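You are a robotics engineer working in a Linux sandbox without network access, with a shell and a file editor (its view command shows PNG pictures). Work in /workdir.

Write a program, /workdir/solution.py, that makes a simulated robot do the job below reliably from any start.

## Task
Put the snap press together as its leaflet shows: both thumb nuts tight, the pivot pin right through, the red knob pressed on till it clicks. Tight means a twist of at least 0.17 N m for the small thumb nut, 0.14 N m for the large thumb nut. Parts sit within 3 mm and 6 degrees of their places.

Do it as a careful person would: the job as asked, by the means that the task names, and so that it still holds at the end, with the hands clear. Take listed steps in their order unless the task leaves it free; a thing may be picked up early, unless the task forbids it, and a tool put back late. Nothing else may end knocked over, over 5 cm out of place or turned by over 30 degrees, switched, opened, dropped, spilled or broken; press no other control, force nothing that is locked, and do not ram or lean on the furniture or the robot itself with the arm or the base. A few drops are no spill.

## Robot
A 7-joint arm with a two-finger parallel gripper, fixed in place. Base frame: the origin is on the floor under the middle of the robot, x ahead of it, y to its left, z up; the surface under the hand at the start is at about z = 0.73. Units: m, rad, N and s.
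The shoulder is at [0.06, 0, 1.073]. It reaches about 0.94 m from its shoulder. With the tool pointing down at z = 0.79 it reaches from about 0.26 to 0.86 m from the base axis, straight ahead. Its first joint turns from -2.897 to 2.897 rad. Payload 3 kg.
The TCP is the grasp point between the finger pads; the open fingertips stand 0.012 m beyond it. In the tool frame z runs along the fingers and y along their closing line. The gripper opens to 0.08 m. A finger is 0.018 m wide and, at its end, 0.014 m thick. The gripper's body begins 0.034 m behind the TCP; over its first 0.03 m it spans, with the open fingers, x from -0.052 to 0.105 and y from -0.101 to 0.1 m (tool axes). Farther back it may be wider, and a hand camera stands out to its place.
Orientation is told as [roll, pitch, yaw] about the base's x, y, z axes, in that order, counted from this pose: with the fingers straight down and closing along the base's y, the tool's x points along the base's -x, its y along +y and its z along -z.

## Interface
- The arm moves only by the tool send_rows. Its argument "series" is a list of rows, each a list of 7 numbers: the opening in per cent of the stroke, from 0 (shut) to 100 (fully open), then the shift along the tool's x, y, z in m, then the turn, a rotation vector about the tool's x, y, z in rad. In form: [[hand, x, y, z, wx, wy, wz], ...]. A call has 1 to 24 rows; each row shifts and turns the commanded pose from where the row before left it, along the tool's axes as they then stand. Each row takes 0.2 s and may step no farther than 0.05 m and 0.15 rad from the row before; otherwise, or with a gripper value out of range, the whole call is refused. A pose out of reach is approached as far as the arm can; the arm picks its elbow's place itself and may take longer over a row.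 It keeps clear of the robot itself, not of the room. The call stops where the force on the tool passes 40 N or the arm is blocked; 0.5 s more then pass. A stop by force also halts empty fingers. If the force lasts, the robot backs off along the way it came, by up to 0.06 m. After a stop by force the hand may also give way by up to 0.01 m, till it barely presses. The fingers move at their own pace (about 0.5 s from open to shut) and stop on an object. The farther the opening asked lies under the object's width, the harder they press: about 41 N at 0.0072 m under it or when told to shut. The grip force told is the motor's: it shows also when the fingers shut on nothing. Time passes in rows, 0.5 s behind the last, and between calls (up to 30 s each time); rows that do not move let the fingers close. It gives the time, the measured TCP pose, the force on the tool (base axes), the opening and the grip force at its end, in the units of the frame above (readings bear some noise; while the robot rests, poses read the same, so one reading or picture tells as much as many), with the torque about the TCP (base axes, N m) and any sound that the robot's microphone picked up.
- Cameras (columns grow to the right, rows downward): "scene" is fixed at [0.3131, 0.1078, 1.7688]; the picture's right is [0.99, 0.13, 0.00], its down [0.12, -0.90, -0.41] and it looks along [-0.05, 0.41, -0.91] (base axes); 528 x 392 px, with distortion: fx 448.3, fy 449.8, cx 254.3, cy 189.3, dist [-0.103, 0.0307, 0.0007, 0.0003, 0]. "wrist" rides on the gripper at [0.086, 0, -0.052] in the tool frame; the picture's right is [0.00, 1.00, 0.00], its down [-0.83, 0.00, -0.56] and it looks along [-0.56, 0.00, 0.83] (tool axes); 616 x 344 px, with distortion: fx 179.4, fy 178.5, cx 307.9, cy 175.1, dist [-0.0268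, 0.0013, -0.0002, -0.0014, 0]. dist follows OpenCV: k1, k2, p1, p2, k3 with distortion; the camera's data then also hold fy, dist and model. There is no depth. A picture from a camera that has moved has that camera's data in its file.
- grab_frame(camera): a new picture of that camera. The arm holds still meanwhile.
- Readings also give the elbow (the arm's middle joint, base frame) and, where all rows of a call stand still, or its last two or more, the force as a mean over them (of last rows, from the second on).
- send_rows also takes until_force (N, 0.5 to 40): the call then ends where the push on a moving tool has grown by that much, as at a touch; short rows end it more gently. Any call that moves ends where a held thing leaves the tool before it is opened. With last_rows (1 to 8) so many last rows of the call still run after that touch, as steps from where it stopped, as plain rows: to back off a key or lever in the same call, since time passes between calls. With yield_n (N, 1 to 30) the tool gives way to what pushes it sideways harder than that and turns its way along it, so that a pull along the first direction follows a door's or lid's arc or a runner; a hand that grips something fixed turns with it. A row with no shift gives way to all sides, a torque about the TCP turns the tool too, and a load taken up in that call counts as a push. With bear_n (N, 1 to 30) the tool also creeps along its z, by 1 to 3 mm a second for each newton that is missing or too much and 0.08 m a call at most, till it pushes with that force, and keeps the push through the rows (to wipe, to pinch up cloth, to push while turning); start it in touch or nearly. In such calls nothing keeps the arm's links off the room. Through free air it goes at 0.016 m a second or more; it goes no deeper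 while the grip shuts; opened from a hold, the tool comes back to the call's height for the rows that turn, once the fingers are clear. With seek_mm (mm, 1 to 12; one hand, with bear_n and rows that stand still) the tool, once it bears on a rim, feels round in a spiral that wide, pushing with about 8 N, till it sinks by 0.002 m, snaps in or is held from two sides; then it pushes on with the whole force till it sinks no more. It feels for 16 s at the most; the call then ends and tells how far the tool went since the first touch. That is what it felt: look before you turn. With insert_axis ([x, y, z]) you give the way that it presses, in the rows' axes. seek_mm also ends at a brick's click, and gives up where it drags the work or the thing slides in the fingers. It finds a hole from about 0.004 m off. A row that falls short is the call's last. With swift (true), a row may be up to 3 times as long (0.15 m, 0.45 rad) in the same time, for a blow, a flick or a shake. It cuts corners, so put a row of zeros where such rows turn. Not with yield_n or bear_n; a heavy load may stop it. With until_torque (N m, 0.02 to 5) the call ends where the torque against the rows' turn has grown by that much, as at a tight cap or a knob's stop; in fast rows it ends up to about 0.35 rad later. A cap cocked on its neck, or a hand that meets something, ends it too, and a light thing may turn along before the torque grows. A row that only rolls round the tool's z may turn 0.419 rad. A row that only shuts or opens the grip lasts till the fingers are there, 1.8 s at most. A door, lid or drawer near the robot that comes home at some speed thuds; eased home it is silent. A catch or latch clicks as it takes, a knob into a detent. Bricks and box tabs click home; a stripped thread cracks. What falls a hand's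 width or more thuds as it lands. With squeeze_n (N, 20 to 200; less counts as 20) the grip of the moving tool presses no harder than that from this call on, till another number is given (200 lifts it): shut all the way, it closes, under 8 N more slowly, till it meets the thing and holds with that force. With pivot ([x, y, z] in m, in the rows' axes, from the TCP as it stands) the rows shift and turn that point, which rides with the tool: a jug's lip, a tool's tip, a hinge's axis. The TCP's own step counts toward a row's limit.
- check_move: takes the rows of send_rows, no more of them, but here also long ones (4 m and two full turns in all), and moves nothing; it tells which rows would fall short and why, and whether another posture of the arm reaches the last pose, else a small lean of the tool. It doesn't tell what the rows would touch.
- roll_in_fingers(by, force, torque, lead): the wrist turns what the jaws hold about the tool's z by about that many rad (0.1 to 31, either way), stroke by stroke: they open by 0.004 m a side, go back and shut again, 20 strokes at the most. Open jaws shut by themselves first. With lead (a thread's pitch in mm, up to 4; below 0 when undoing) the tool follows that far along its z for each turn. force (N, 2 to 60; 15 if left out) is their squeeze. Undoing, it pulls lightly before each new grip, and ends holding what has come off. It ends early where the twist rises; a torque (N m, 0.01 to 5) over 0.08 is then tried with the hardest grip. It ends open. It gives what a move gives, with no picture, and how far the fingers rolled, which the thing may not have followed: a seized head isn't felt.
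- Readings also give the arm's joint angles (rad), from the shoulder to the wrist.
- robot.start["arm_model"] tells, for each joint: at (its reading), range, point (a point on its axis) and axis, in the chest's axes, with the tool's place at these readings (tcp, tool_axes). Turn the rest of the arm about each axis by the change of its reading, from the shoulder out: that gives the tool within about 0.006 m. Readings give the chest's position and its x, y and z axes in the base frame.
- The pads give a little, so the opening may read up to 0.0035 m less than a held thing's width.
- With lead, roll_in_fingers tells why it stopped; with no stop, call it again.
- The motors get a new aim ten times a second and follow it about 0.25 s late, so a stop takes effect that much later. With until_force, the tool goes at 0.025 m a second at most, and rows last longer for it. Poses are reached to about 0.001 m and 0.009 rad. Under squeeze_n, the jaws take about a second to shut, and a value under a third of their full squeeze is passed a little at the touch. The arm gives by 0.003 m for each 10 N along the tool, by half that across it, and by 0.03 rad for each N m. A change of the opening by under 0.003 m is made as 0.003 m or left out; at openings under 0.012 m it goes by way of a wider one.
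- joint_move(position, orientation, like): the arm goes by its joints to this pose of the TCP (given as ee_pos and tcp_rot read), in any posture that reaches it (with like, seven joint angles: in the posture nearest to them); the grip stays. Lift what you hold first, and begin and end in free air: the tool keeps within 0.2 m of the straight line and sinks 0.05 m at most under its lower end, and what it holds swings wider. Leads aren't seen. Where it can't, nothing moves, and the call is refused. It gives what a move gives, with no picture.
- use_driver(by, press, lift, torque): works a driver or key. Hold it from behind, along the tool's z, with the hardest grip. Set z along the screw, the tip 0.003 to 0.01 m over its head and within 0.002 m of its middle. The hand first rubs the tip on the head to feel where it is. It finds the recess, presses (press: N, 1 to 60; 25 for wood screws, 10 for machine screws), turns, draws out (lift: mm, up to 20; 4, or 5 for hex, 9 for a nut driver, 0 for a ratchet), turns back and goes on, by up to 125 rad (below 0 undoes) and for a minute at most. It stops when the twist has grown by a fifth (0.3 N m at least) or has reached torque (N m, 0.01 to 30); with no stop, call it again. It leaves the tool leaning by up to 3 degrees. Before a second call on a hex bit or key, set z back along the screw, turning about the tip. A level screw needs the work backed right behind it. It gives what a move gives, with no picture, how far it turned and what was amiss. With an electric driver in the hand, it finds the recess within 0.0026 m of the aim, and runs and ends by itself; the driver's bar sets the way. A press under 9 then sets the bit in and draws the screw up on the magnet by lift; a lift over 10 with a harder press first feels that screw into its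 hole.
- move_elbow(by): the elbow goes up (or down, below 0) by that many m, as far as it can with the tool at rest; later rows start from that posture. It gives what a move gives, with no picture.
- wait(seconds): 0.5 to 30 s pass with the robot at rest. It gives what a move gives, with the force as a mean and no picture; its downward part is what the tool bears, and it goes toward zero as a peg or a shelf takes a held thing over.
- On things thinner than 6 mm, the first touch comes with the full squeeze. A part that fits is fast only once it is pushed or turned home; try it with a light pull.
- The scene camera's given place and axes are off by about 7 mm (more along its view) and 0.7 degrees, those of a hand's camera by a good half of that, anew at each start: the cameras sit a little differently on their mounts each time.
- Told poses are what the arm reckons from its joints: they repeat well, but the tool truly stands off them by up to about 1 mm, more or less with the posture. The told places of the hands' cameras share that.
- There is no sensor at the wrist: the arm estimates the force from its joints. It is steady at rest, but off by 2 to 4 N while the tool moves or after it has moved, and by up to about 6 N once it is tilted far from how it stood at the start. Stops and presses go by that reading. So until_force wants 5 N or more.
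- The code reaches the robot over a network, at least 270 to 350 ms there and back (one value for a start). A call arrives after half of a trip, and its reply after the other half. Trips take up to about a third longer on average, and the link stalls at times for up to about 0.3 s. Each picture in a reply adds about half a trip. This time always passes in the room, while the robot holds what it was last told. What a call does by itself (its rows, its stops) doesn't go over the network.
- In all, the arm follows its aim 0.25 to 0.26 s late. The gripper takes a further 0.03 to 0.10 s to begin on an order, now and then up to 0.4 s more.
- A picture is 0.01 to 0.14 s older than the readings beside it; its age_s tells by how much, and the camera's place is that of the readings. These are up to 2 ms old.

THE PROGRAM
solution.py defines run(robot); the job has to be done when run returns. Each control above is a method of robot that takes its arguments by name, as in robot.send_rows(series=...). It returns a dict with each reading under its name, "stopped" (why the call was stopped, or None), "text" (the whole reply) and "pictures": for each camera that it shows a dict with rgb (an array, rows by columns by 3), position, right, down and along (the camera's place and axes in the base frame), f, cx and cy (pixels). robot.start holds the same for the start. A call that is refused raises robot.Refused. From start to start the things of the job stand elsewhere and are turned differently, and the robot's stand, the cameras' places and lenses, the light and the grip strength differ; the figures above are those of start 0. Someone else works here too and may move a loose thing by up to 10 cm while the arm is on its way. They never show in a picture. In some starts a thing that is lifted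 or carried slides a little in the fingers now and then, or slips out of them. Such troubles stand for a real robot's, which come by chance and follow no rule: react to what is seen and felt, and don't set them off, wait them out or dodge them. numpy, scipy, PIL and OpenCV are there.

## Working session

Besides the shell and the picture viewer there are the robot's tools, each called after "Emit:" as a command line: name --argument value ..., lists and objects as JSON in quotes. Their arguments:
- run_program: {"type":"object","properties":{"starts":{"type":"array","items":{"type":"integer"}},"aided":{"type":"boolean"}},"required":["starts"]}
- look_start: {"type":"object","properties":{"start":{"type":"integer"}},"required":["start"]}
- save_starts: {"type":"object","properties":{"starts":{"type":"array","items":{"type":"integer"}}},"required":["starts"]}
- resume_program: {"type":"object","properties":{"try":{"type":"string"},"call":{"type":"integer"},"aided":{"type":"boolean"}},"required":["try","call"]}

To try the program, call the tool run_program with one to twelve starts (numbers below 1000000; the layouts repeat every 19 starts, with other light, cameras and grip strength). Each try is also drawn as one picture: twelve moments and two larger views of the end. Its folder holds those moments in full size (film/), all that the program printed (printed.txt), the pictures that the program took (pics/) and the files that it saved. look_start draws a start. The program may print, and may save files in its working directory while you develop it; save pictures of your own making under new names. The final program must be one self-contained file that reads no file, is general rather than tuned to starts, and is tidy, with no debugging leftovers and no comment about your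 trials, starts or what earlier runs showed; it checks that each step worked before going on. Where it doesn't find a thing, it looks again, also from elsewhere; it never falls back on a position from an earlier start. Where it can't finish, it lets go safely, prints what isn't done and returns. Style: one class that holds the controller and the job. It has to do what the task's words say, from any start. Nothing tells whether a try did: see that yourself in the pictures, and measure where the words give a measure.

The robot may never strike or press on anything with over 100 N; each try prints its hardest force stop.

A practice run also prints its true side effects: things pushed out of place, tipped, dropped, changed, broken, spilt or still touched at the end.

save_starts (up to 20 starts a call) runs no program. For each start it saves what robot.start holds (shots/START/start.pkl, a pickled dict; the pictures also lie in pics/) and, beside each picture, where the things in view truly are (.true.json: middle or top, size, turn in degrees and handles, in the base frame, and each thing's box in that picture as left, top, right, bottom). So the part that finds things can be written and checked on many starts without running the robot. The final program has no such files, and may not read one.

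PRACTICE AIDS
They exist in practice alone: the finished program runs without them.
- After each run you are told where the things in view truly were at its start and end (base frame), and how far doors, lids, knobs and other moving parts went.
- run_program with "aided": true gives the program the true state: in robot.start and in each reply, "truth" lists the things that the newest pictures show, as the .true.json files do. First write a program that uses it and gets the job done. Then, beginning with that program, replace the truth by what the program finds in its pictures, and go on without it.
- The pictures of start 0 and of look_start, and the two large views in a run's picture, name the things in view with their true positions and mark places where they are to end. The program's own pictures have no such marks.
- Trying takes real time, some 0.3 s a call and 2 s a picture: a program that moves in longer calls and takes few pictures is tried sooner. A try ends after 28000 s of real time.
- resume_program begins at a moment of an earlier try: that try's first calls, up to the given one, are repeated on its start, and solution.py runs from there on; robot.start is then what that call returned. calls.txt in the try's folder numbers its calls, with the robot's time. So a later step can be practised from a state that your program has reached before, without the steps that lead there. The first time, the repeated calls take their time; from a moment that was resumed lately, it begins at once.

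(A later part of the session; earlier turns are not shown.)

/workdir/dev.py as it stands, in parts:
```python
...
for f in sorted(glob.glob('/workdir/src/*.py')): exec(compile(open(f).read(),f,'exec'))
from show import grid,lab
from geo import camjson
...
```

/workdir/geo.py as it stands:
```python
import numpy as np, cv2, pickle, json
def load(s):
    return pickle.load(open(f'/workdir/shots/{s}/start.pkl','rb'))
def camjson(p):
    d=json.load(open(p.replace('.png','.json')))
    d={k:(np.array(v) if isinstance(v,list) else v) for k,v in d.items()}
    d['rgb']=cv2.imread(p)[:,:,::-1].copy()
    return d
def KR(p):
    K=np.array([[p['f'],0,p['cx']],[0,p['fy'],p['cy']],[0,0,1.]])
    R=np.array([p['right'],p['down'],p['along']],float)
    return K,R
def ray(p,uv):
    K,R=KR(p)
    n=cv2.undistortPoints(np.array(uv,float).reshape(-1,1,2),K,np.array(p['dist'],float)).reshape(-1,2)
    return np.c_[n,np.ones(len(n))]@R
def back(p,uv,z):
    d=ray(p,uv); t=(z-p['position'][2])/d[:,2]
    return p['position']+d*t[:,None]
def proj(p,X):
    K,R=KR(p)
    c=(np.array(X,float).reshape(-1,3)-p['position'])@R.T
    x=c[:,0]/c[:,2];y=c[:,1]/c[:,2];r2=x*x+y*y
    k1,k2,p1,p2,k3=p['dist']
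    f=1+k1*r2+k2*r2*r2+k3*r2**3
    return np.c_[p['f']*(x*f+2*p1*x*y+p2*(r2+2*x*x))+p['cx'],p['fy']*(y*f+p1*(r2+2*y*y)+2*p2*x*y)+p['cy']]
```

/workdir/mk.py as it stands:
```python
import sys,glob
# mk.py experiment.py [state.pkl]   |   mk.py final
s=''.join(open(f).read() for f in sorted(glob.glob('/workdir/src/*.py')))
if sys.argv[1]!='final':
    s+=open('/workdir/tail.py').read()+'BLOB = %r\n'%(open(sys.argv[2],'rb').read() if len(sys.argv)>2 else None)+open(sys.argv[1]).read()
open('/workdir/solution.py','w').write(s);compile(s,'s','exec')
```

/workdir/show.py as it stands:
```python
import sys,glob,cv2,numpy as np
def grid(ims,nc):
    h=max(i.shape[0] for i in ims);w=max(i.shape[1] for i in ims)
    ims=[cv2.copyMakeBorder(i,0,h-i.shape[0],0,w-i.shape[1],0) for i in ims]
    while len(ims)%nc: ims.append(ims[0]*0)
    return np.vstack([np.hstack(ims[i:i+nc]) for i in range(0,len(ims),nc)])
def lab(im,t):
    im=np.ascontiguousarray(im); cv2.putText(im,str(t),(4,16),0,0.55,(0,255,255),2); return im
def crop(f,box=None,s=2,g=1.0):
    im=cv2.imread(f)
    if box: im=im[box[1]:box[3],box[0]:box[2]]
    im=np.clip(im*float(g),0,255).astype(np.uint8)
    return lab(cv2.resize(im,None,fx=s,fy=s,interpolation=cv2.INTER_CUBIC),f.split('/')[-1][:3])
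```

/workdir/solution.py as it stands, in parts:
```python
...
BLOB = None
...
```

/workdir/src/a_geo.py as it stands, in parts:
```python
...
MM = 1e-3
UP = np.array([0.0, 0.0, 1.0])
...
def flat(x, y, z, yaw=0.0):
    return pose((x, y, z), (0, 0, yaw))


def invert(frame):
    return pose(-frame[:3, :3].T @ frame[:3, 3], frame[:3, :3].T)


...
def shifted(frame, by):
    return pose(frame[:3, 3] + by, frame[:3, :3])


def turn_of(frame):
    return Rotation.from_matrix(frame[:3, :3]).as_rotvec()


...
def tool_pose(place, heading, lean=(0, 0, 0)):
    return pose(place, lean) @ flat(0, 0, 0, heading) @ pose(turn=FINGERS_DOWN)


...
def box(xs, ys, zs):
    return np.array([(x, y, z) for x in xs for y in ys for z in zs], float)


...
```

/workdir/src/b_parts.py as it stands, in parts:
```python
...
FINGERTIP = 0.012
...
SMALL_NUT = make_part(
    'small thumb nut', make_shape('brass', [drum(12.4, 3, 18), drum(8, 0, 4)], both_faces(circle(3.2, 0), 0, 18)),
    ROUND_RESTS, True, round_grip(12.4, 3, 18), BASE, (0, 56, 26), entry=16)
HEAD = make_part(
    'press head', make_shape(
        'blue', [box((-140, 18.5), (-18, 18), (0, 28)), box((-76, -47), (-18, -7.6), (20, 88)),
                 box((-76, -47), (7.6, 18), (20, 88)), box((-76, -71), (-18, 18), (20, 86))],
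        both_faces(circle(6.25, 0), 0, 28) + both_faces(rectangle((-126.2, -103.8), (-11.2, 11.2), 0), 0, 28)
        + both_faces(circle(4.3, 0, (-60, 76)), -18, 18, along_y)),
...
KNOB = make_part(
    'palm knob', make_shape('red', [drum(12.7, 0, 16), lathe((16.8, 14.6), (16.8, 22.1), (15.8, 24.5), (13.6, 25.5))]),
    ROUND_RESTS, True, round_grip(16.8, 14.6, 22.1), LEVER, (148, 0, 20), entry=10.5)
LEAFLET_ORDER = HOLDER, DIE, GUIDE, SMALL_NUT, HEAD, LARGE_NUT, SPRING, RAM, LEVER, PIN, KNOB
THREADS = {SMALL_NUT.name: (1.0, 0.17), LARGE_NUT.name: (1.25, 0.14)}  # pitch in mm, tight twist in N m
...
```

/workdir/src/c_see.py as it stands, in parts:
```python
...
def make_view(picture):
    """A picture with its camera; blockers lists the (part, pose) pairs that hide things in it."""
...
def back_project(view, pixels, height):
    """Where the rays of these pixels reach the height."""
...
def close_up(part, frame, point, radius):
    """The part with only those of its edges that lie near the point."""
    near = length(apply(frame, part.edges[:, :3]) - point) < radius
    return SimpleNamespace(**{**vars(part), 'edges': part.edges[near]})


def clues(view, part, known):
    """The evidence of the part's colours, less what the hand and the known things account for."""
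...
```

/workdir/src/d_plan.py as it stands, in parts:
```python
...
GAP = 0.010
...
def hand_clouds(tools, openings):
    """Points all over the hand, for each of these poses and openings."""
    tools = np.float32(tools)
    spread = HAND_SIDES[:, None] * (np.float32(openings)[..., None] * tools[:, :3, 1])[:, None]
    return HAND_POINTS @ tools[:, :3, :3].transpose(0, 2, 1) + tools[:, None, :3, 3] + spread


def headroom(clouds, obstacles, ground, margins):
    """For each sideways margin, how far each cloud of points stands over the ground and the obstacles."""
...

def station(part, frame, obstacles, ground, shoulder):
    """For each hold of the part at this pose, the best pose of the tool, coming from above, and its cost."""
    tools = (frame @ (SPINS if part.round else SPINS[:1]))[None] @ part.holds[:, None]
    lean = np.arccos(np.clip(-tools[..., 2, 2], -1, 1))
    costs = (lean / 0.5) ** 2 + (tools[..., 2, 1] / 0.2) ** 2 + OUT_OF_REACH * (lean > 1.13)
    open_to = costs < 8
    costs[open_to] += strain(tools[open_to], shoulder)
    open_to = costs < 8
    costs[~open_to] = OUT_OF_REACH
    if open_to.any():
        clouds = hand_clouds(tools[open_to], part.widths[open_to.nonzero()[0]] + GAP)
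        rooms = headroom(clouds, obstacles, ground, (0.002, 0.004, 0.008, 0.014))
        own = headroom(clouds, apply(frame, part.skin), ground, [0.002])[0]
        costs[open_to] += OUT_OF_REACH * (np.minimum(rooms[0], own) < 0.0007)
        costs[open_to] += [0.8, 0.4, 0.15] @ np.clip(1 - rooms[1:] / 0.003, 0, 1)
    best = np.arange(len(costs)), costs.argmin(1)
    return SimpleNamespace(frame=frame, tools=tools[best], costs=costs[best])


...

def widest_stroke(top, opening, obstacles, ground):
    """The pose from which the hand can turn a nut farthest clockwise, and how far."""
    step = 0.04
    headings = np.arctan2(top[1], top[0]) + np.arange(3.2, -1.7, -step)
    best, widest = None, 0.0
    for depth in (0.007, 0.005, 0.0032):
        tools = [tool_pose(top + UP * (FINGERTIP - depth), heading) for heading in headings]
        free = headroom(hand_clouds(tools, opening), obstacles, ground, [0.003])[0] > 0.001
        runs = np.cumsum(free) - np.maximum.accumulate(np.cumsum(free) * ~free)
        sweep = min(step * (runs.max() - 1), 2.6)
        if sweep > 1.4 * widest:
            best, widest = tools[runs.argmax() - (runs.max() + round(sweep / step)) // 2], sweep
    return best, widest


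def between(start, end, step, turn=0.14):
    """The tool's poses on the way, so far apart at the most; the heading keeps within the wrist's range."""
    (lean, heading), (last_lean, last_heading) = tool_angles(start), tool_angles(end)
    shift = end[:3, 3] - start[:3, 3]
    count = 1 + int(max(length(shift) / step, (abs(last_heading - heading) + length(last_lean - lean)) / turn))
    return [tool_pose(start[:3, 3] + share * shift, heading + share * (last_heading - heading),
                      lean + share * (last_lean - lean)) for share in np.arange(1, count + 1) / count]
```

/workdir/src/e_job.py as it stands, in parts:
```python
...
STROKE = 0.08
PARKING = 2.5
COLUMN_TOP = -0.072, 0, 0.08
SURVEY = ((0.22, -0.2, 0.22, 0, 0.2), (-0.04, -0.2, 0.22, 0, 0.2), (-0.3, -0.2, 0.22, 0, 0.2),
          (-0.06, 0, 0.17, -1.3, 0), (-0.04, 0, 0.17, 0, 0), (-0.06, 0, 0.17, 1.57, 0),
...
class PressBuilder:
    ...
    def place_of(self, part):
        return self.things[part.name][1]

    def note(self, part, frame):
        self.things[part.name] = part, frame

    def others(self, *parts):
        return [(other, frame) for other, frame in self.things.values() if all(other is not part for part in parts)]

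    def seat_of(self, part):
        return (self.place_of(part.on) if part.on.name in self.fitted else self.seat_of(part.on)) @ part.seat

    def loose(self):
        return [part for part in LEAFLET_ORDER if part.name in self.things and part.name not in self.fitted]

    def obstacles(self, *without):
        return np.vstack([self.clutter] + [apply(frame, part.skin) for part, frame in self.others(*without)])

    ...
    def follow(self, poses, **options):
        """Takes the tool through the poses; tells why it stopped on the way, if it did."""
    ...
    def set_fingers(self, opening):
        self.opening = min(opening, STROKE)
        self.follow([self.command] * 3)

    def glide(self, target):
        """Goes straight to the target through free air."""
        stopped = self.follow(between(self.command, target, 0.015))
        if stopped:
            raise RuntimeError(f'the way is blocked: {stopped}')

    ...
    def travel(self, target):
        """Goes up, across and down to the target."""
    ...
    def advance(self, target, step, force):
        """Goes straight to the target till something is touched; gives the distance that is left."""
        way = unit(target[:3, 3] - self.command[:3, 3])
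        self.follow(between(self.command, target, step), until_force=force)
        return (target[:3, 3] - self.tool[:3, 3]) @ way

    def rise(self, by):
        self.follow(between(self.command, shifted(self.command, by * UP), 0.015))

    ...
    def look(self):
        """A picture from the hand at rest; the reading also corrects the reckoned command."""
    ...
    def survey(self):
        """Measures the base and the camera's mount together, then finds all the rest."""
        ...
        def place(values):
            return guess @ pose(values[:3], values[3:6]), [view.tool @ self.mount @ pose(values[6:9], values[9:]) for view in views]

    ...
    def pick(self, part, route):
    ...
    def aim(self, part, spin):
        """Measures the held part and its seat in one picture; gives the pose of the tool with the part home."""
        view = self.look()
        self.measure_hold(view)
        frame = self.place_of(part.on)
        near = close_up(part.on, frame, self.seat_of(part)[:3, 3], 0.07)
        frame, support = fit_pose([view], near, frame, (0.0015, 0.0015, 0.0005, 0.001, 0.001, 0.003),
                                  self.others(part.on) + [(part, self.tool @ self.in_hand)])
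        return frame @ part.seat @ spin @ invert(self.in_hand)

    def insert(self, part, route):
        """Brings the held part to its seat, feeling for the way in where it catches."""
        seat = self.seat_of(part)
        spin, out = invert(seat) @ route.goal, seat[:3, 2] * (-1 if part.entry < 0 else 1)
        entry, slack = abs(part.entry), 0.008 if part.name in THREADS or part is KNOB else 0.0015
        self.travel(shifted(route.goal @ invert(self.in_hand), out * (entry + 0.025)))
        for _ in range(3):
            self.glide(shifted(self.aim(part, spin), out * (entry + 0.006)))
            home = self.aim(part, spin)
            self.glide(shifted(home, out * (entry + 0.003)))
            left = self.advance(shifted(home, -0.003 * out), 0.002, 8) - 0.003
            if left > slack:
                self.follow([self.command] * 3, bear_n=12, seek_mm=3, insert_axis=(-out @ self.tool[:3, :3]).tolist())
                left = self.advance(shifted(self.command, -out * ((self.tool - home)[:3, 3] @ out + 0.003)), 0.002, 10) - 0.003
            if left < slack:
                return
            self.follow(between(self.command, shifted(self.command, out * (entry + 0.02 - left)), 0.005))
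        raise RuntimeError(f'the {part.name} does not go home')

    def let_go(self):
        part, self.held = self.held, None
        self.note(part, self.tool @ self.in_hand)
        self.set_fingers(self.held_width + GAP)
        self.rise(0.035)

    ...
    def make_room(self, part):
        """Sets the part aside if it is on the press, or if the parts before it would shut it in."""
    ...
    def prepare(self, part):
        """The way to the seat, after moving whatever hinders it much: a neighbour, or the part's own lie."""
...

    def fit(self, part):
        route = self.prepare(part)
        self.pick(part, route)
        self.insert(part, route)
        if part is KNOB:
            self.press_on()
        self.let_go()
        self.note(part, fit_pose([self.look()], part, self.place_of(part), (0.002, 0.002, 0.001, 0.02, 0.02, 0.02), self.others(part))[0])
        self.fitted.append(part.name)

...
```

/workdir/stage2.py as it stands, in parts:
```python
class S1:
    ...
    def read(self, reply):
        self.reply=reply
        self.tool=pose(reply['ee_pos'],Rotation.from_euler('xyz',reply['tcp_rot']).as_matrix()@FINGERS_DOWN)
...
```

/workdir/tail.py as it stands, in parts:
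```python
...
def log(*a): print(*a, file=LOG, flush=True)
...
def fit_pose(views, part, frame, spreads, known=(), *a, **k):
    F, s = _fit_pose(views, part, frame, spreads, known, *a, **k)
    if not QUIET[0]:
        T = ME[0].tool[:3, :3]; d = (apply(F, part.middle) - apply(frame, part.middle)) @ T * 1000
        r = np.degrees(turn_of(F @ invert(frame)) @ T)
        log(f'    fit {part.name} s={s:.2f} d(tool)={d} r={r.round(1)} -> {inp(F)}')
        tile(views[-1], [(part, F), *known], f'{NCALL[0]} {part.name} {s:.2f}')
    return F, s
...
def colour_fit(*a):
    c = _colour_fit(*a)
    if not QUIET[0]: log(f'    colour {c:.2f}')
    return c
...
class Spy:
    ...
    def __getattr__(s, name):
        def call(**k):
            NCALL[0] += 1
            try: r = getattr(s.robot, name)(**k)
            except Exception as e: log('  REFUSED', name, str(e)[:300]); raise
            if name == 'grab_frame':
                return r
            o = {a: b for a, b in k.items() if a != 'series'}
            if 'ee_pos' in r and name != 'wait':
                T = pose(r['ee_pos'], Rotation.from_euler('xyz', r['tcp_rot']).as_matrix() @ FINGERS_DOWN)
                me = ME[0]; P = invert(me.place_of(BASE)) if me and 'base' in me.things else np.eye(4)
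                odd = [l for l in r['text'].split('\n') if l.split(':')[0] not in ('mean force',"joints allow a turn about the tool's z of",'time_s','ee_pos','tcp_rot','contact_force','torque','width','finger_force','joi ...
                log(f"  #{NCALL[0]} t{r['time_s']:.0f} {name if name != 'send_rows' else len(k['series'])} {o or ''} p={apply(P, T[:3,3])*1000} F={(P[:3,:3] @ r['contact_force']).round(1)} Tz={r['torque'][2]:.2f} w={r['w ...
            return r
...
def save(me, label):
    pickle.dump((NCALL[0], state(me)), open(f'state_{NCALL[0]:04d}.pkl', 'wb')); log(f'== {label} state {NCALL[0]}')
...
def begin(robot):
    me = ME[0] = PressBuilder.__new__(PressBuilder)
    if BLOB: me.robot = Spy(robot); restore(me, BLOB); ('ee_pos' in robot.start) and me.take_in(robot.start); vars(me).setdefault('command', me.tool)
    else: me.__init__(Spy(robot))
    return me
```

View /workdir/v/a.png

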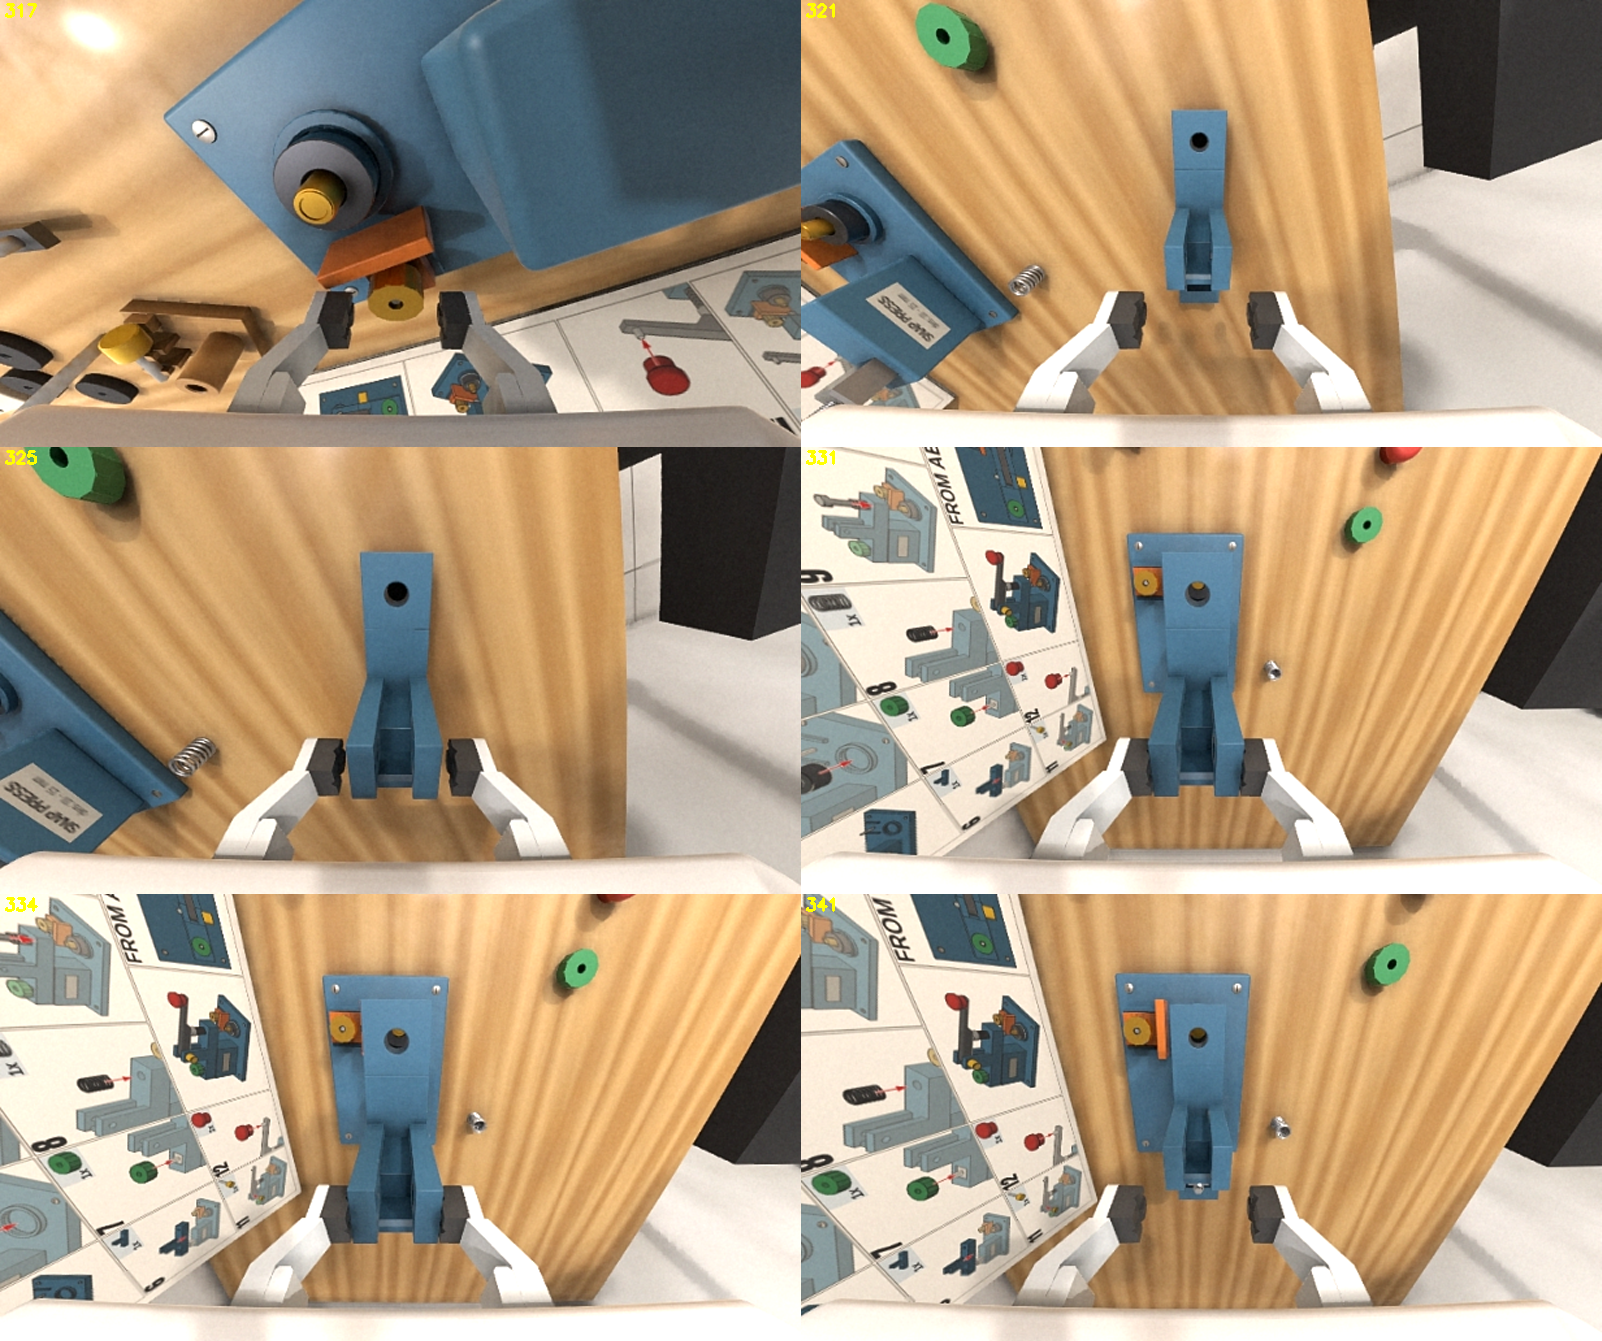

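```bash
cd /workdir && cat > d6.py <<'E'
exec(open('dev.py').read())
n,st=pickle.load(open('runs/012_start5/state_0307.pkl','rb'))
P=st['things']['base'];H=st['things']['press head']
def getview(run,k,mount):
    j=json.load(open(f'runs/{run}/pics/{k}_wrist.json'));j['rgb']=cv2.imread(f'runs/{run}/pics/{k}_wrist.png')[...,::-1].copy()
    return j
print(json.load(open('runs/012_start5/pics/341_wrist.json')))
ims=[]
for k,b in (('325',(265,160,345,280)),('341',(270,160,345,250)),('353',(150,60,450,344)),('363',(150,60,450,344))):
    ims.append(crop(f'runs/012_start5/pics/{k}_wrist.png',b,6 if k<'350' else 2.4,1.6))
cv2.imwrite('v/a.png',grid(ims,2))
E
python3 d6.py
```

```text
{'position': [0.6763, 0.019, 0.9989], 'right': [-1.0, 0.0029, 0.0024], 'down': [0.0036, 0.9068, 0.4217], 'along': [-0.0009, 0.4217, -0.9067], 'f': 179.4, 'cx': 307.9, 'cy': 175.1, 'fy': 178.5, 'dist': [-0.0268, 0.0013, -0.0002, -0.0014, 0], 'model': 'radial', 'age_s': 0.023}Traceback (most recent call last):
  File "/workdir/d6.py", line 10, in <module>
    ims.append(crop(f'runs/012_start5/pics/{k}_wrist.png',b,6 if k<'350' else 2.4,1.6))
               ^^^^
NameError: name 'crop' is not defined
```

View /workdir/v/a.png

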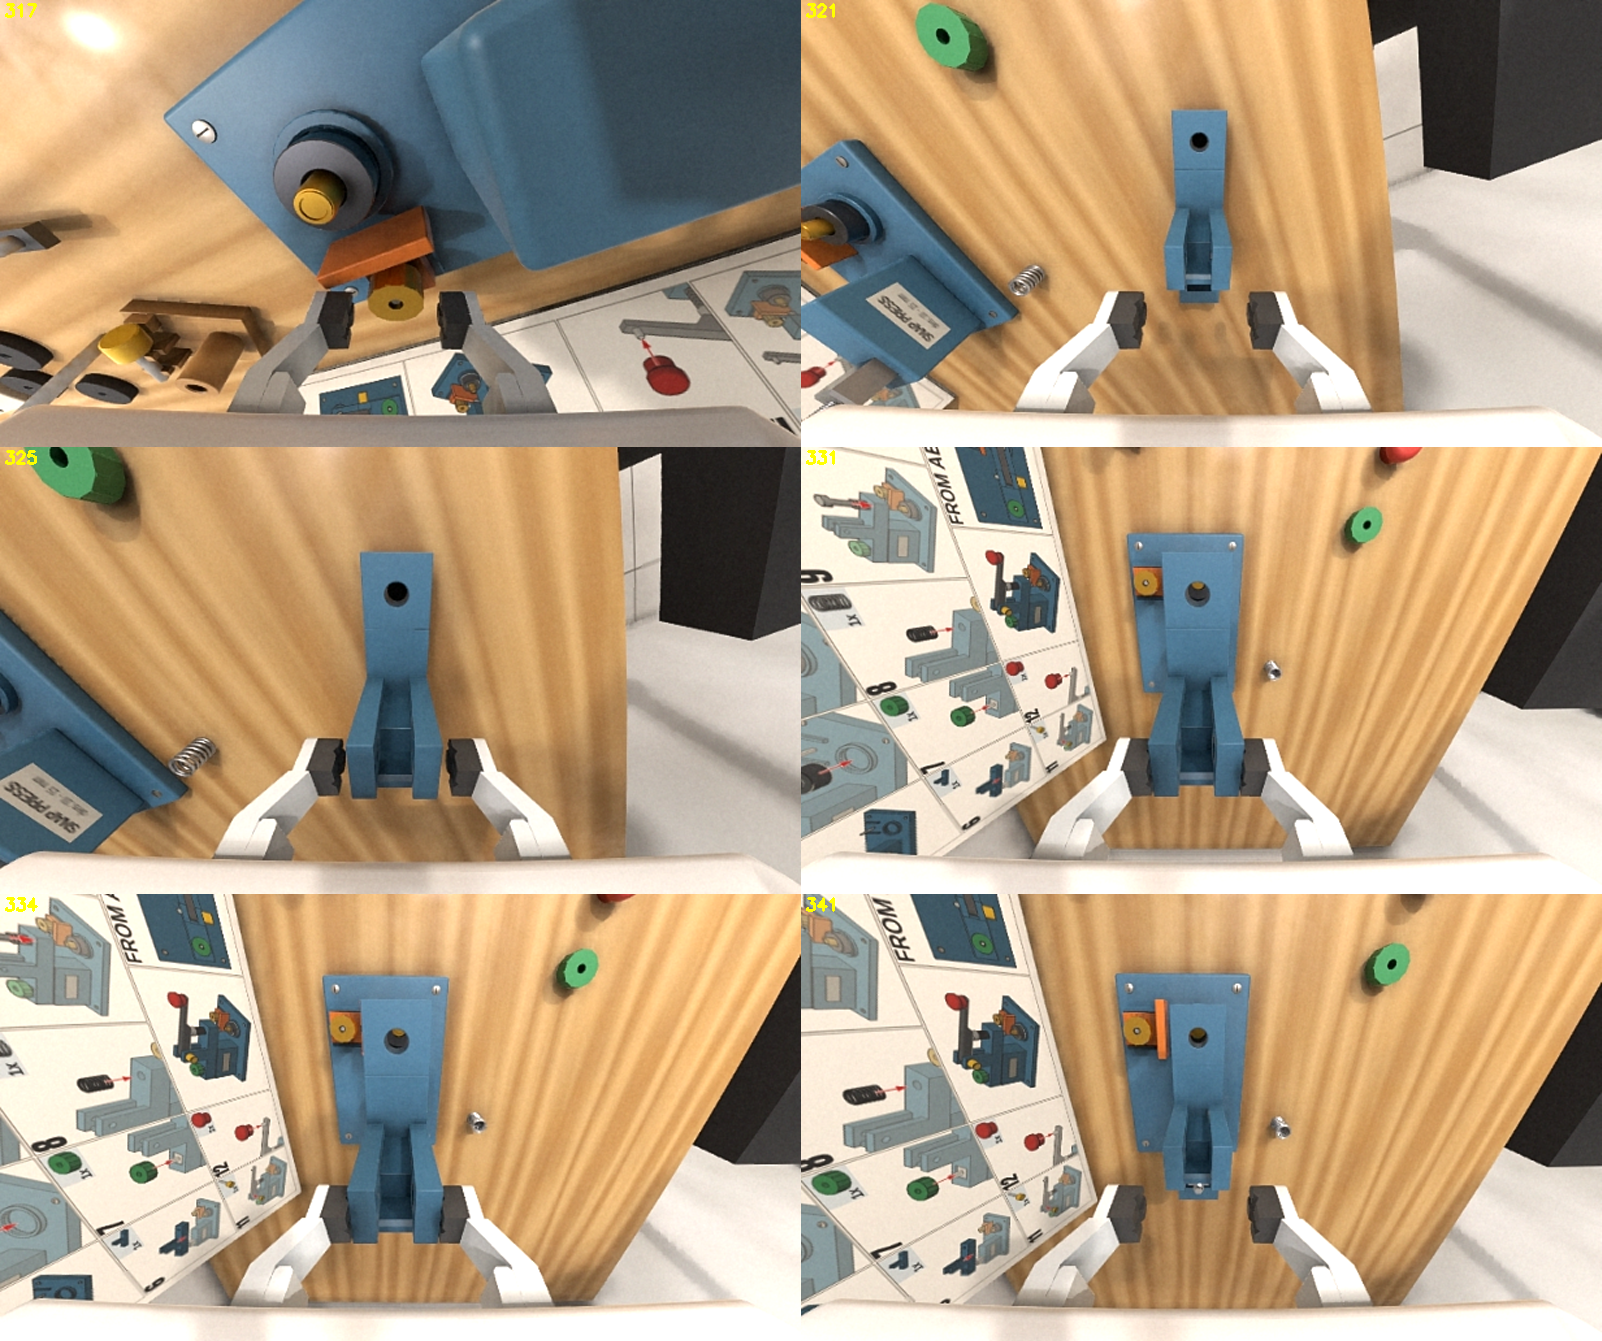

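```bash
cd /workdir && sed -i 's/^from show import grid,lab/from show import grid,lab,crop/' dev.py && python3 d6.py >/dev/null
```

```text
(no output)
```

View /workdir/v/a.png

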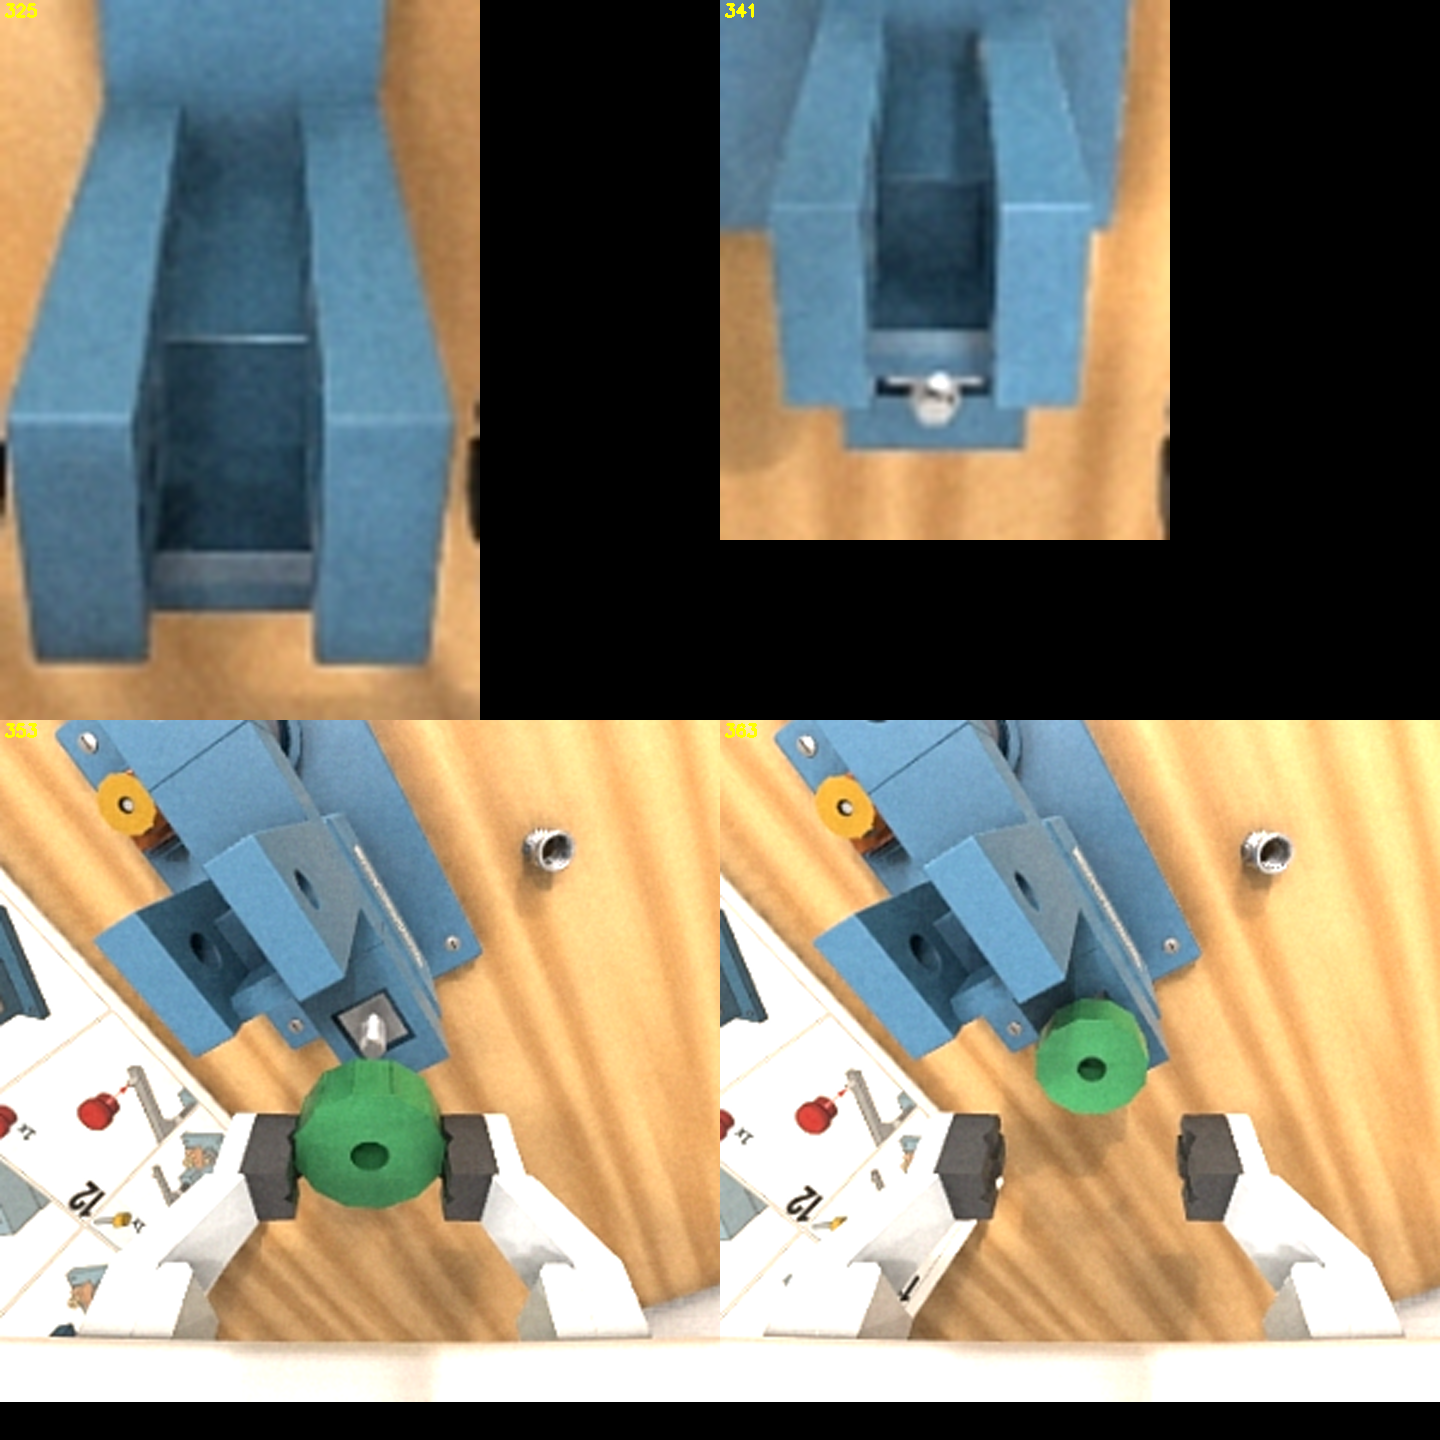

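```bash
cd /workdir && cat > d6.py <<'E'
exec(open('dev.py').read())
n,st=pickle.load(open('runs/012_start5/state_0307.pkl','rb'))
P=st['things']['base']
def getview(run,k):
    j=json.load(open(f'runs/{run}/pics/{k}_wrist.json'));j['rgb']=cv2.imread(f'runs/{run}/pics/{k}_wrist.png')[...,::-1].copy()
    return make_view(j)
rays=[]
for k,H,rows in (('325',P@flat(-.06303,-.3044,0,np.radians(-23.2)),(216.5,252,257.7,261.8,160+418/6,160+663/6)),('341',P@HEAD.seat,(189.7,214.8,219,223,160+208/6,160+407/6))):
    v=getview('012_start5',k)
    F,s=fit_pose([v],HEAD,H,(.005,.005,.005,.02,.02,.02),[],(5,4,3,2,1.5,1.5));print(s)
    v.camera=invert(F)@v.camera
    rays.append([(v.camera[:3,3],back_project(v,[[304,r-.5]],0)[0]) for r in rows])
for (a,b),(c,d) in zip(*rays):
    t=np.linalg.solve(np.c_[(b-a)[[0,2]],-(d-c)[[0,2]]],(c-a)[[0,2]])
    print((a+t[0]*(b-a))*1000, [ (z,round(float((a+(b-a)*(z/1000-a[2])/(b-a)[2])[0]*1000),1)) for z in (66,70,74,78)])
E
python3 d6.py
```

```text
0.8609836967243671
0.6120650320026283
[-49.93  -0.33  73.53] [(66, -55.9), (70, -52.7), (74, -49.6), (78, -46.4)]
[-62.25  -0.53  87.13] [(66, -86.4), (70, -81.8), (74, -77.3), (78, -72.7)]
[-64.79  -0.55  88.57] [(66, -92.0), (70, -87.2), (74, -82.4), (78, -77.5)]
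[-69.55  -0.49  87.26] [(66, -96.2), (70, -91.2), (74, -86.2), (78, -81.2)]
[-42.27  -0.77  92.39] [(66, -66.4), (70, -62.7), (74, -59.1), (78, -55.4)]
[-68.8   -0.62  93.01] [(66, -105.6), (70, -100.1), (74, -94.7), (78, -89.2)]
```

```bash
cd /workdir && python3 - <<'E'
import re
def sub(f,a,b):
    s=open(f).read();assert s.count(a)==1,(f,a,s.count(a));open(f,'w').write(s.replace(a,b))
sub('src/b_parts.py',"""box((-76, -47), (7.6, 18), (20, 88)), box((-76, -71), (-18, 18), (20, 86))],""",
"""box((-76, -47), (7.6, 18), (20, 88)), box((-76, -70.5), (-18, 18), (20, 82)),
                 box((-76, -55.7), (-18, 18), (20, 66))],""")
s=open('src/d_plan.py').read()
a=s.index('def widest_stroke');b=s.index('def between')
s=s[:a]+'''def widest_stroke(place, opening, obstacles, ground, shoulder):
    """The pose at this place from which the hand can roll farthest clockwise, and how far."""
    step = 0.04
    tools = np.array([tool_pose(place, heading) for heading in np.arctan2(place[1], place[0]) + np.arange(3.2, -1.7, -step)])
    free = headroom(hand_clouds(tools, opening), obstacles, ground, [0.003])[0] > 0.001
    runs = np.cumsum(free) - np.maximum.accumulate(np.cumsum(free) * ~free)
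    steps = min(runs.max() - 1, 70)
    return tools[runs.argmax() - (runs.max() + steps) // 2], steps * step


'''+s[b:]
s=s.replace(', ground, shoulder):\n    """The pose at this place',', ground):\n    """The pose at this place')
open('src/d_plan.py','w').write(s)
s=open('src/e_job.py').read()
a=s.index('    def fit(self')
s=s[:a]+'''    def inspect(self, part):
        """Looks at the part on its seat; gives its pose in the seat's frame."""
        view, seat, known = self.look(), self.seat_of(part), self.others(part)
        frame, support = fit_pose([view], part, self.place_of(part), (0.002, 0.002, 0.002, 0.01, 0.01, 0.02), known)
        colour_fit([view], [clues(view, part, known)], part, frame)
        off = invert(seat) @ frame
        start = seat @ flat(*off[:2, 3], off[2, 3] if part.name in THREADS else 0, turn_of(off)[2])
        self.note(part, fit_pose([view], part, start, (0.001, 0.001, 0.0001, 0.0005, 0.0005, 0.01), known, axes=seat[:3, :3])[0])
        return off

    def fit(self, part):
        route = self.prepare(part)
        self.pick(part, route)
        self.insert(part, route)
        if part is KNOB:
            self.press_on()
        self.let_go()
        self.inspect(part)
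        self.fitted.append(part.name)

    def press_on(self):
        for _ in range(12):
            self.advance(shifted(self.command, -0.004 * UP), 0.001, 20)
            self.look()

    def torque(self):
        """The mean torque on the resting tool about the vertical."""
        return np.mean([self.robot.wait(seconds=0.5)['torque'][2] for _ in range(4)])

    def roll(self, by, rate=0.4, **options):
        count = int(abs(by) / rate) + 1
        return self.follow([self.command @ flat(0, 0, 0, by * (i + 1) / count) for i in range(count)], **options)

    def stroke_over(self, nut, depth):
        """Brings the open fingers round the nut, so far below its top when it is home; gives the free sweep."""
        self.opening = nut.widths[0] + GAP
        top = np.append(self.place_of(nut)[:2, 3], self.seat_of(nut)[2, 3] + NUT_HEIGHT)
        start, sweep = widest_stroke(top + UP * (FINGERTIP - depth), self.opening, self.obstacles(nut), self.ground)
        self.travel(shifted(start, 0.03 * UP))
        proud = self.inspect(nut)[2, 3]
        start[:2, 3] = self.place_of(nut)[:2, 3]
        self.glide(shifted(start, 0.012 * UP))
        self.advance(start, 0.003, 7)
        return sweep, proud

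    def tighten(self, nut):
        pitch, twist = THREADS[nut.name]
        width = nut.widths[0]
        for _ in range(4):
            sweep, proud = self.stroke_over(nut, 0.0035 if nut is SMALL_NUT else 0.008)
            for _ in range(int((max(proud, 0) + 0.0007) / (pitch * MM) * 2 * np.pi / sweep) + 1):
                self.set_fingers(width - 0.004)
                self.roll(sweep)
                self.set_fingers(width + GAP)
                self.roll(-sweep)
            sweep, proud = self.stroke_over(nut, 0.009)
            twists = []
            for _ in range(4):
                start = self.command
                self.set_fingers(0)
                stopped = self.roll(min(sweep, 0.6), 0.04, until_torque=0.4)
                held = self.torque()
                self.set_fingers(width + GAP)
                twists.append(held - self.torque())
                log('TWIST', nut.name, sweep, stopped and stopped[:40], held, twists[-1])
                self.glide(start)
            if max(twists) > twist:
                break
        self.rise(0.03)
        self.inspect(nut)
'''
s=s.replace("entry, slack = abs(part.entry), 0.008 if","entry, slack = abs(part.entry), 0.0095 if")
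s=s.replace("near = close_up(part.on, frame, self.seat_of(part)[:3, 3], 0.07)","near = close_up(part.on, frame, self.seat_of(part)[:3, 3], 0.05 + part.radius * 1.5)")
s=s.replace("PARKING = 2.5\n","PARKING = 2.5\nNUT_HEIGHT = 0.018\n")
open('src/e_job.py','w').write(s)
sub('tail.py',"w={r['width']*1000:.1f} ","w={r['width']*1000:.1f}/{r['finger_force']:.0f} ")
sub('tail.py',"            if 'ee_pos' in r and name != 'wait':","            if name == 'wait' and 'TZ' in os.environ.get('X', 'TZ'): log(f\"  #{NCALL[0]} wait Tz={r['torque'][2]:.2f}\")\n            if 'ee_pos' in r and name != 'wait':")
E
cat > x1.py <<'E'
def run(robot):
    me = begin(robot)
    if not BLOB:
        me.survey()
        for part in me.loose(): me.make_room(part)
    for part in LEAFLET_ORDER:
        if part.name in me.fitted: continue
        me.fit(part)
        if part.name in THREADS: me.tighten(part)
    save(me, 'end')
E
python3 mk.py x1.py
```

```text
(no output)
```

Emit:
run_program --starts '[5,12,1,0]'

```text
start 5: the program crashed; ended at 87 s after 34 calls; force stops 0; side effects: none; picture: runs/015_start5/film.png
truly, at the start (base frame, m): die holder middle [0.784, 0.054, 0.74], turned -56.0 degrees; lower die middle [0.475, 0.343, 0.741], turned 80.0 degrees; hem guide middle [0.667, 0.257, 0.743], turned 159.0 degrees; press head middle [0.395, 0.154, 0.774], turned -113.0 degrees; return spring middle [0.574, 0.149, 0.743], turned 105.0 degrees; press ram middle [0.71, -0.247, 0.772], turned 73.0 degrees; press lever middle [0.602, -0.205, 0.745], turned 70.0 degrees; pivot pin middle [0.725, -0.168, 0.76], turned -121.0 degrees; small thumb nut middle [0.523, 0.15, 0.739], turned 37.0 degrees; large thumb nut middle [0.494, -0.024, 0.739], turned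 11.0 degrees; palm knob middle [0.475, -0.096, 0.743], turned -28.0 degrees
truly, at the end (base frame, m): die holder middle [0.79, 0.136, 0.74], turned -44.0 degrees; lower die middle [0.475, 0.343, 0.741], turned 80.0 degrees; hem guide middle [0.667, 0.257, 0.743], turned 159.0 degrees; press head middle [0.395, 0.154, 0.774], turned -113.0 degrees; press ram middle [0.71, -0.247, 0.772], turned 73.0 degrees; press lever middle [0.602, -0.205, 0.745], turned 70.0 degrees; pivot pin middle [0.725, -0.168, 0.76], turned -121.0 degrees; large thumb nut middle [0.494, -0.024, 0.739], turned 11.0 degrees; palm knob middle [0.475, -0.096, 0.743], turned -28.0 degrees; snap press leaflet middle [0.927, 0.069, 0.863], turned -89.0 degrees; tool stand middle [0.738, -0.145, 0.753], turned -121.0 degrees; cone seat middle [0.77, -0.362, 0.735], turned -90.0 degrees; cone seat middle [0.68, -0.362, 0.735], turned -90.0 degrees
Traceback (most recent call last):
  File "solution.py", line 1181, in run
    me.fit(part)
    ~~~~~~^^^^^^
  File "solution.py", line 1158, in g
    try: r = f(me, *a, **k)
             ~^^^^^^^^^^^^^
  File "solution.py", line 1023, in fit
    self.pick(part, route)
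    ~~~~~~~~~^^^^^^^^^^^^^
  File "solution.py", line 913, in pick
    grasp = self.track(part, views) @ route.hold
            ~~~~~~~~~~^^^^^^^^^^^^^
  File "solution.py", line 876, in track
    raise RuntimeError(f'the {part.name} is not where it was')
RuntimeError: the die holder is not where it was

start 12: the program crashed; ended at 1812 s after 1128 calls; force stops 0; side effects: sp head is still touched; picture: runs/015_start12/film.png
truly, at the start (base frame, m): die holder middle [0.525, 0.03, 0.74], turned 118.0 degrees; lower die middle [0.51, 0.224, 0.741], turned -57.0 degrees; hem guide middle [0.497, 0.113, 0.743], turned -83.0 degrees; press head middle [0.692, 0.258, 0.774], turned -69.0 degrees; return spring middle [0.582, 0.047, 0.743], turned -129.0 degrees; press ram middle [0.579, -0.197, 0.772], turned 53.0 degrees; press lever middle [0.503, -0.278, 0.745], turned 176.0 degrees; pivot pin middle [0.676, -0.291, 0.76], turned -107.0 degrees; small thumb nut middle [0.58, 0.166, 0.739], turned 65.0 degrees; large thumb nut middle [0.492, -0.131, 0.739], turned 29.0 degrees; palm knob middle [0.652, -0.154, 0.743], turned -1.0 degrees; tool stand middle [0.684, -0.266, 0.753], turned -107.0 degrees
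truly, at the end (base frame, m): die holder middle [0.675, -0.065, 0.754], turned 57.0 degrees; hem guide middle [0.726, -0.065, 0.757], turned -90.0 degrees; press head middle [0.676, -0.006, 0.917], turned -90.0 degrees; return spring middle [0.582, 0.047, 0.743], turned -129.0 degrees; press lever middle [0.503, -0.278, 0.745], turned 176.0 degrees; small thumb nut middle [0.731, -0.065, 0.765], turned -41.0 degrees; large thumb nut middle [0.492, -0.131, 0.739], turned 29.0 degrees; palm knob middle [0.376, 0.274, 0.743], turned -31.0 degrees; snap press leaflet middle [0.919, -0.035, 0.863], turned -94.0 degrees
Traceback (most recent call last):
  File "solution.py", line 1181, in run
    me.fit(part)
    ~~~~~~^^^^^^
  File "solution.py", line 1158, in g
    try: r = f(me, *a, **k)
             ~^^^^^^^^^^^^^
  File "solution.py", line 1024, in fit
    self.insert(part, route)
    ~~~~~~~~~~~^^^^^^^^^^^^^
  File "solution.py", line 961, in insert
    raise RuntimeError(f'the {part.name} does not go home')
RuntimeError: the press head does not go home

start 1: the program ran to its end; ended at 3752 s after 2432 calls; force stops 1, the hardest at 41 N; side effects: none; picture: runs/015_start1/film.png
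truly, at the start (base frame, m): die holder middle [0.717, 0.227, 0.74], turned 112.0 degrees; lower die middle [0.495, 0.02, 0.741], turned -108.0 degrees; hem guide middle [0.547, 0.121, 0.743], turned -173.0 degrees; press head middle [0.599, 0.418, 0.774], turned 24.0 degrees; return spring middle [0.77, -0.131, 0.743], turned 149.0 degrees; press ram middle [0.586, -0.271, 0.772], turned 3.0 degrees; press lever middle [0.589, -0.14, 0.745], turned -76.0 degrees; pivot pin middle [0.685, -0.293, 0.76], turned -106.0 degrees; small thumb nut middle [0.548, 0.196, 0.739], turned -113.0 degrees; large thumb nut middle [0.555, 0.013, 0.739], turned 112.0 degrees; palm knob middle [0.442, -0.212, 0.743], turned -117.0 degrees; cone holder middle [0.535, -0.46, 0.75], turned -90.0 degrees; cone holder middle [0.535, -0.528, 0.75], turned -90.0 degrees; cone holder middle [0.535, -0.596, 0.75], turned -90.0 degrees; cone seat middle [0.635, -0.49, 0.735], turned -90.0 degrees; cone seat middle [0.68, -0.412, 0.735], turned -90.0 degrees
truly, at the end (base frame, m): die holder middle [0.675, -0.015, 0.754], turned 158.0 degrees; lower die middle [0.675, -0.015, 0.764], turned -152.0 degrees; hem guide middle [0.726, -0.015, 0.757], turned -90.0 degrees; press head middle [0.675, 0.045, 0.855], turned -90.0 degrees; return spring middle [0.675, -0.016, 0.85], turned -134.0 degrees; press ram middle [0.676, -0.015, 0.833], turned 52.0 degrees; press lever middle [0.678, -0.033, 0.89], turned -88.0 degrees; pivot pin middle [0.67, 0.043, 0.887], turned -90.0 degrees; small thumb nut middle [0.731, -0.015, 0.765], turned 162.0 degrees; large thumb nut middle [0.675, 0.1, 0.847], turned -172.0 degrees; palm knob middle [0.681, -0.101, 0.909], turned -40.0 degrees; tool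 stand middle [0.691, -0.268, 0.753], turned -106.0 degrees; snap press leaflet middle [0.918, 0.01, 0.863], turned -90.0 degrees; cone seat middle [0.68, -0.412, 0.735], turned -90.0 degrees; cone seat middle [0.77, -0.412, 0.735], turned -90.0 degrees; cone holder middle [0.535, -0.46, 0.75], turned -90.0 degrees

start 0: the program crashed; ended at 3591 s after 2557 calls; force stops 0; side effects: none; picture: runs/015_start0/film.png
truly, at the start (base frame, m): die holder middle [0.079, 0.58, 0.74], turned 83.0 degrees; lower die middle [0.151, 0.618, 0.741], turned 105.0 degrees; hem guide middle [0.327, 0.443, 0.743], turned -38.0 degrees; press head middle [0.266, 0.725, 0.774], turned 175.0 degrees; return spring middle [0.664, 0.498, 0.743], turned 62.0 degrees; press ram middle [0.481, 0.715, 0.748], turned 109.0 degrees; press lever middle [0.478, 0.345, 0.745], turned 97.0 degrees; pivot pin middle [0.665, 0.365, 0.76], turned -56.0 degrees; small thumb nut middle [0.309, 0.596, 0.739], turned -137.0 degrees; large thumb nut middle [0.367, 0.519, 0.739], turned -19.0 degrees; palm knob middle [0.577, 0.486, 0.743], turned -60.0 degrees; cone holder middle [0.704, 0.124, 0.75], turned -45.0 degrees; cone holder middle [0.752, 0.076, 0.75], turned -45.0 degrees
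truly, at the end (base frame, m): die holder middle [0.488, 0.538, 0.754], turned 83.0 degrees; lower die middle [0.489, 0.538, 0.764], turned 106.0 degrees; hem guide middle [0.524, 0.573, 0.757], turned -45.0 degrees; press head middle [0.445, 0.581, 0.854], turned -44.0 degrees; return spring middle [0.49, 0.538, 0.851], turned 124.0 degrees; press ram middle [0.481, 0.715, 0.748], turned 109.0 degrees; press lever middle [0.478, 0.345, 0.745], turned 97.0 degrees; pivot pin middle [0.665, 0.365, 0.76], turned -56.0 degrees; small thumb nut middle [0.528, 0.577, 0.765], turned -162.0 degrees; large thumb nut middle [0.407, 0.619, 0.847], turned -107.0 degrees; palm knob middle [0.177, 0.481, 0.743], turned -60.0 degrees; snap press leaflet middle [0.627, 0.752, 0.863], turned -47.0 degrees; tool stand middle [0.651, 0.387, 0.753], turned -56.0 degrees; cone seat middle [0.772, 0.26, 0.735], turned -45.0 degrees; cone seat middle [0.836, 0.324, 0.735], turned -45.0 degrees
Traceback (most recent call last):
  File "solution.py", line 1181, in run
    me.fit(part)
    ~~~~~~^^^^^^
  File "solution.py", line 1158, in g
    try: r = f(me, *a, **k)
             ~^^^^^^^^^^^^^
  File "solution.py", line 1022, in fit
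    route = self.prepare(part)
  File "solution.py", line 998, in prepare
    route = self.plan(part)
  File "solution.py", line 1158, in g
    try: r = f(me, *a, **k)
             ~^^^^^^^^^^^^^
  File "solution.py", line 888, in plan
    return carry(part, *(self.station(part, frame, obstacles) for frame in (self.place_of(part), self.seat_of(part))))
                                                                            ~~~~~~~~~~~~~^^^^^^
  File "solution.py", line 703, in place_of
    return self.things[part.name][1]
           ~~~~~~~~~~~^^^^^^^^^^^
KeyError: 'press ram'
```

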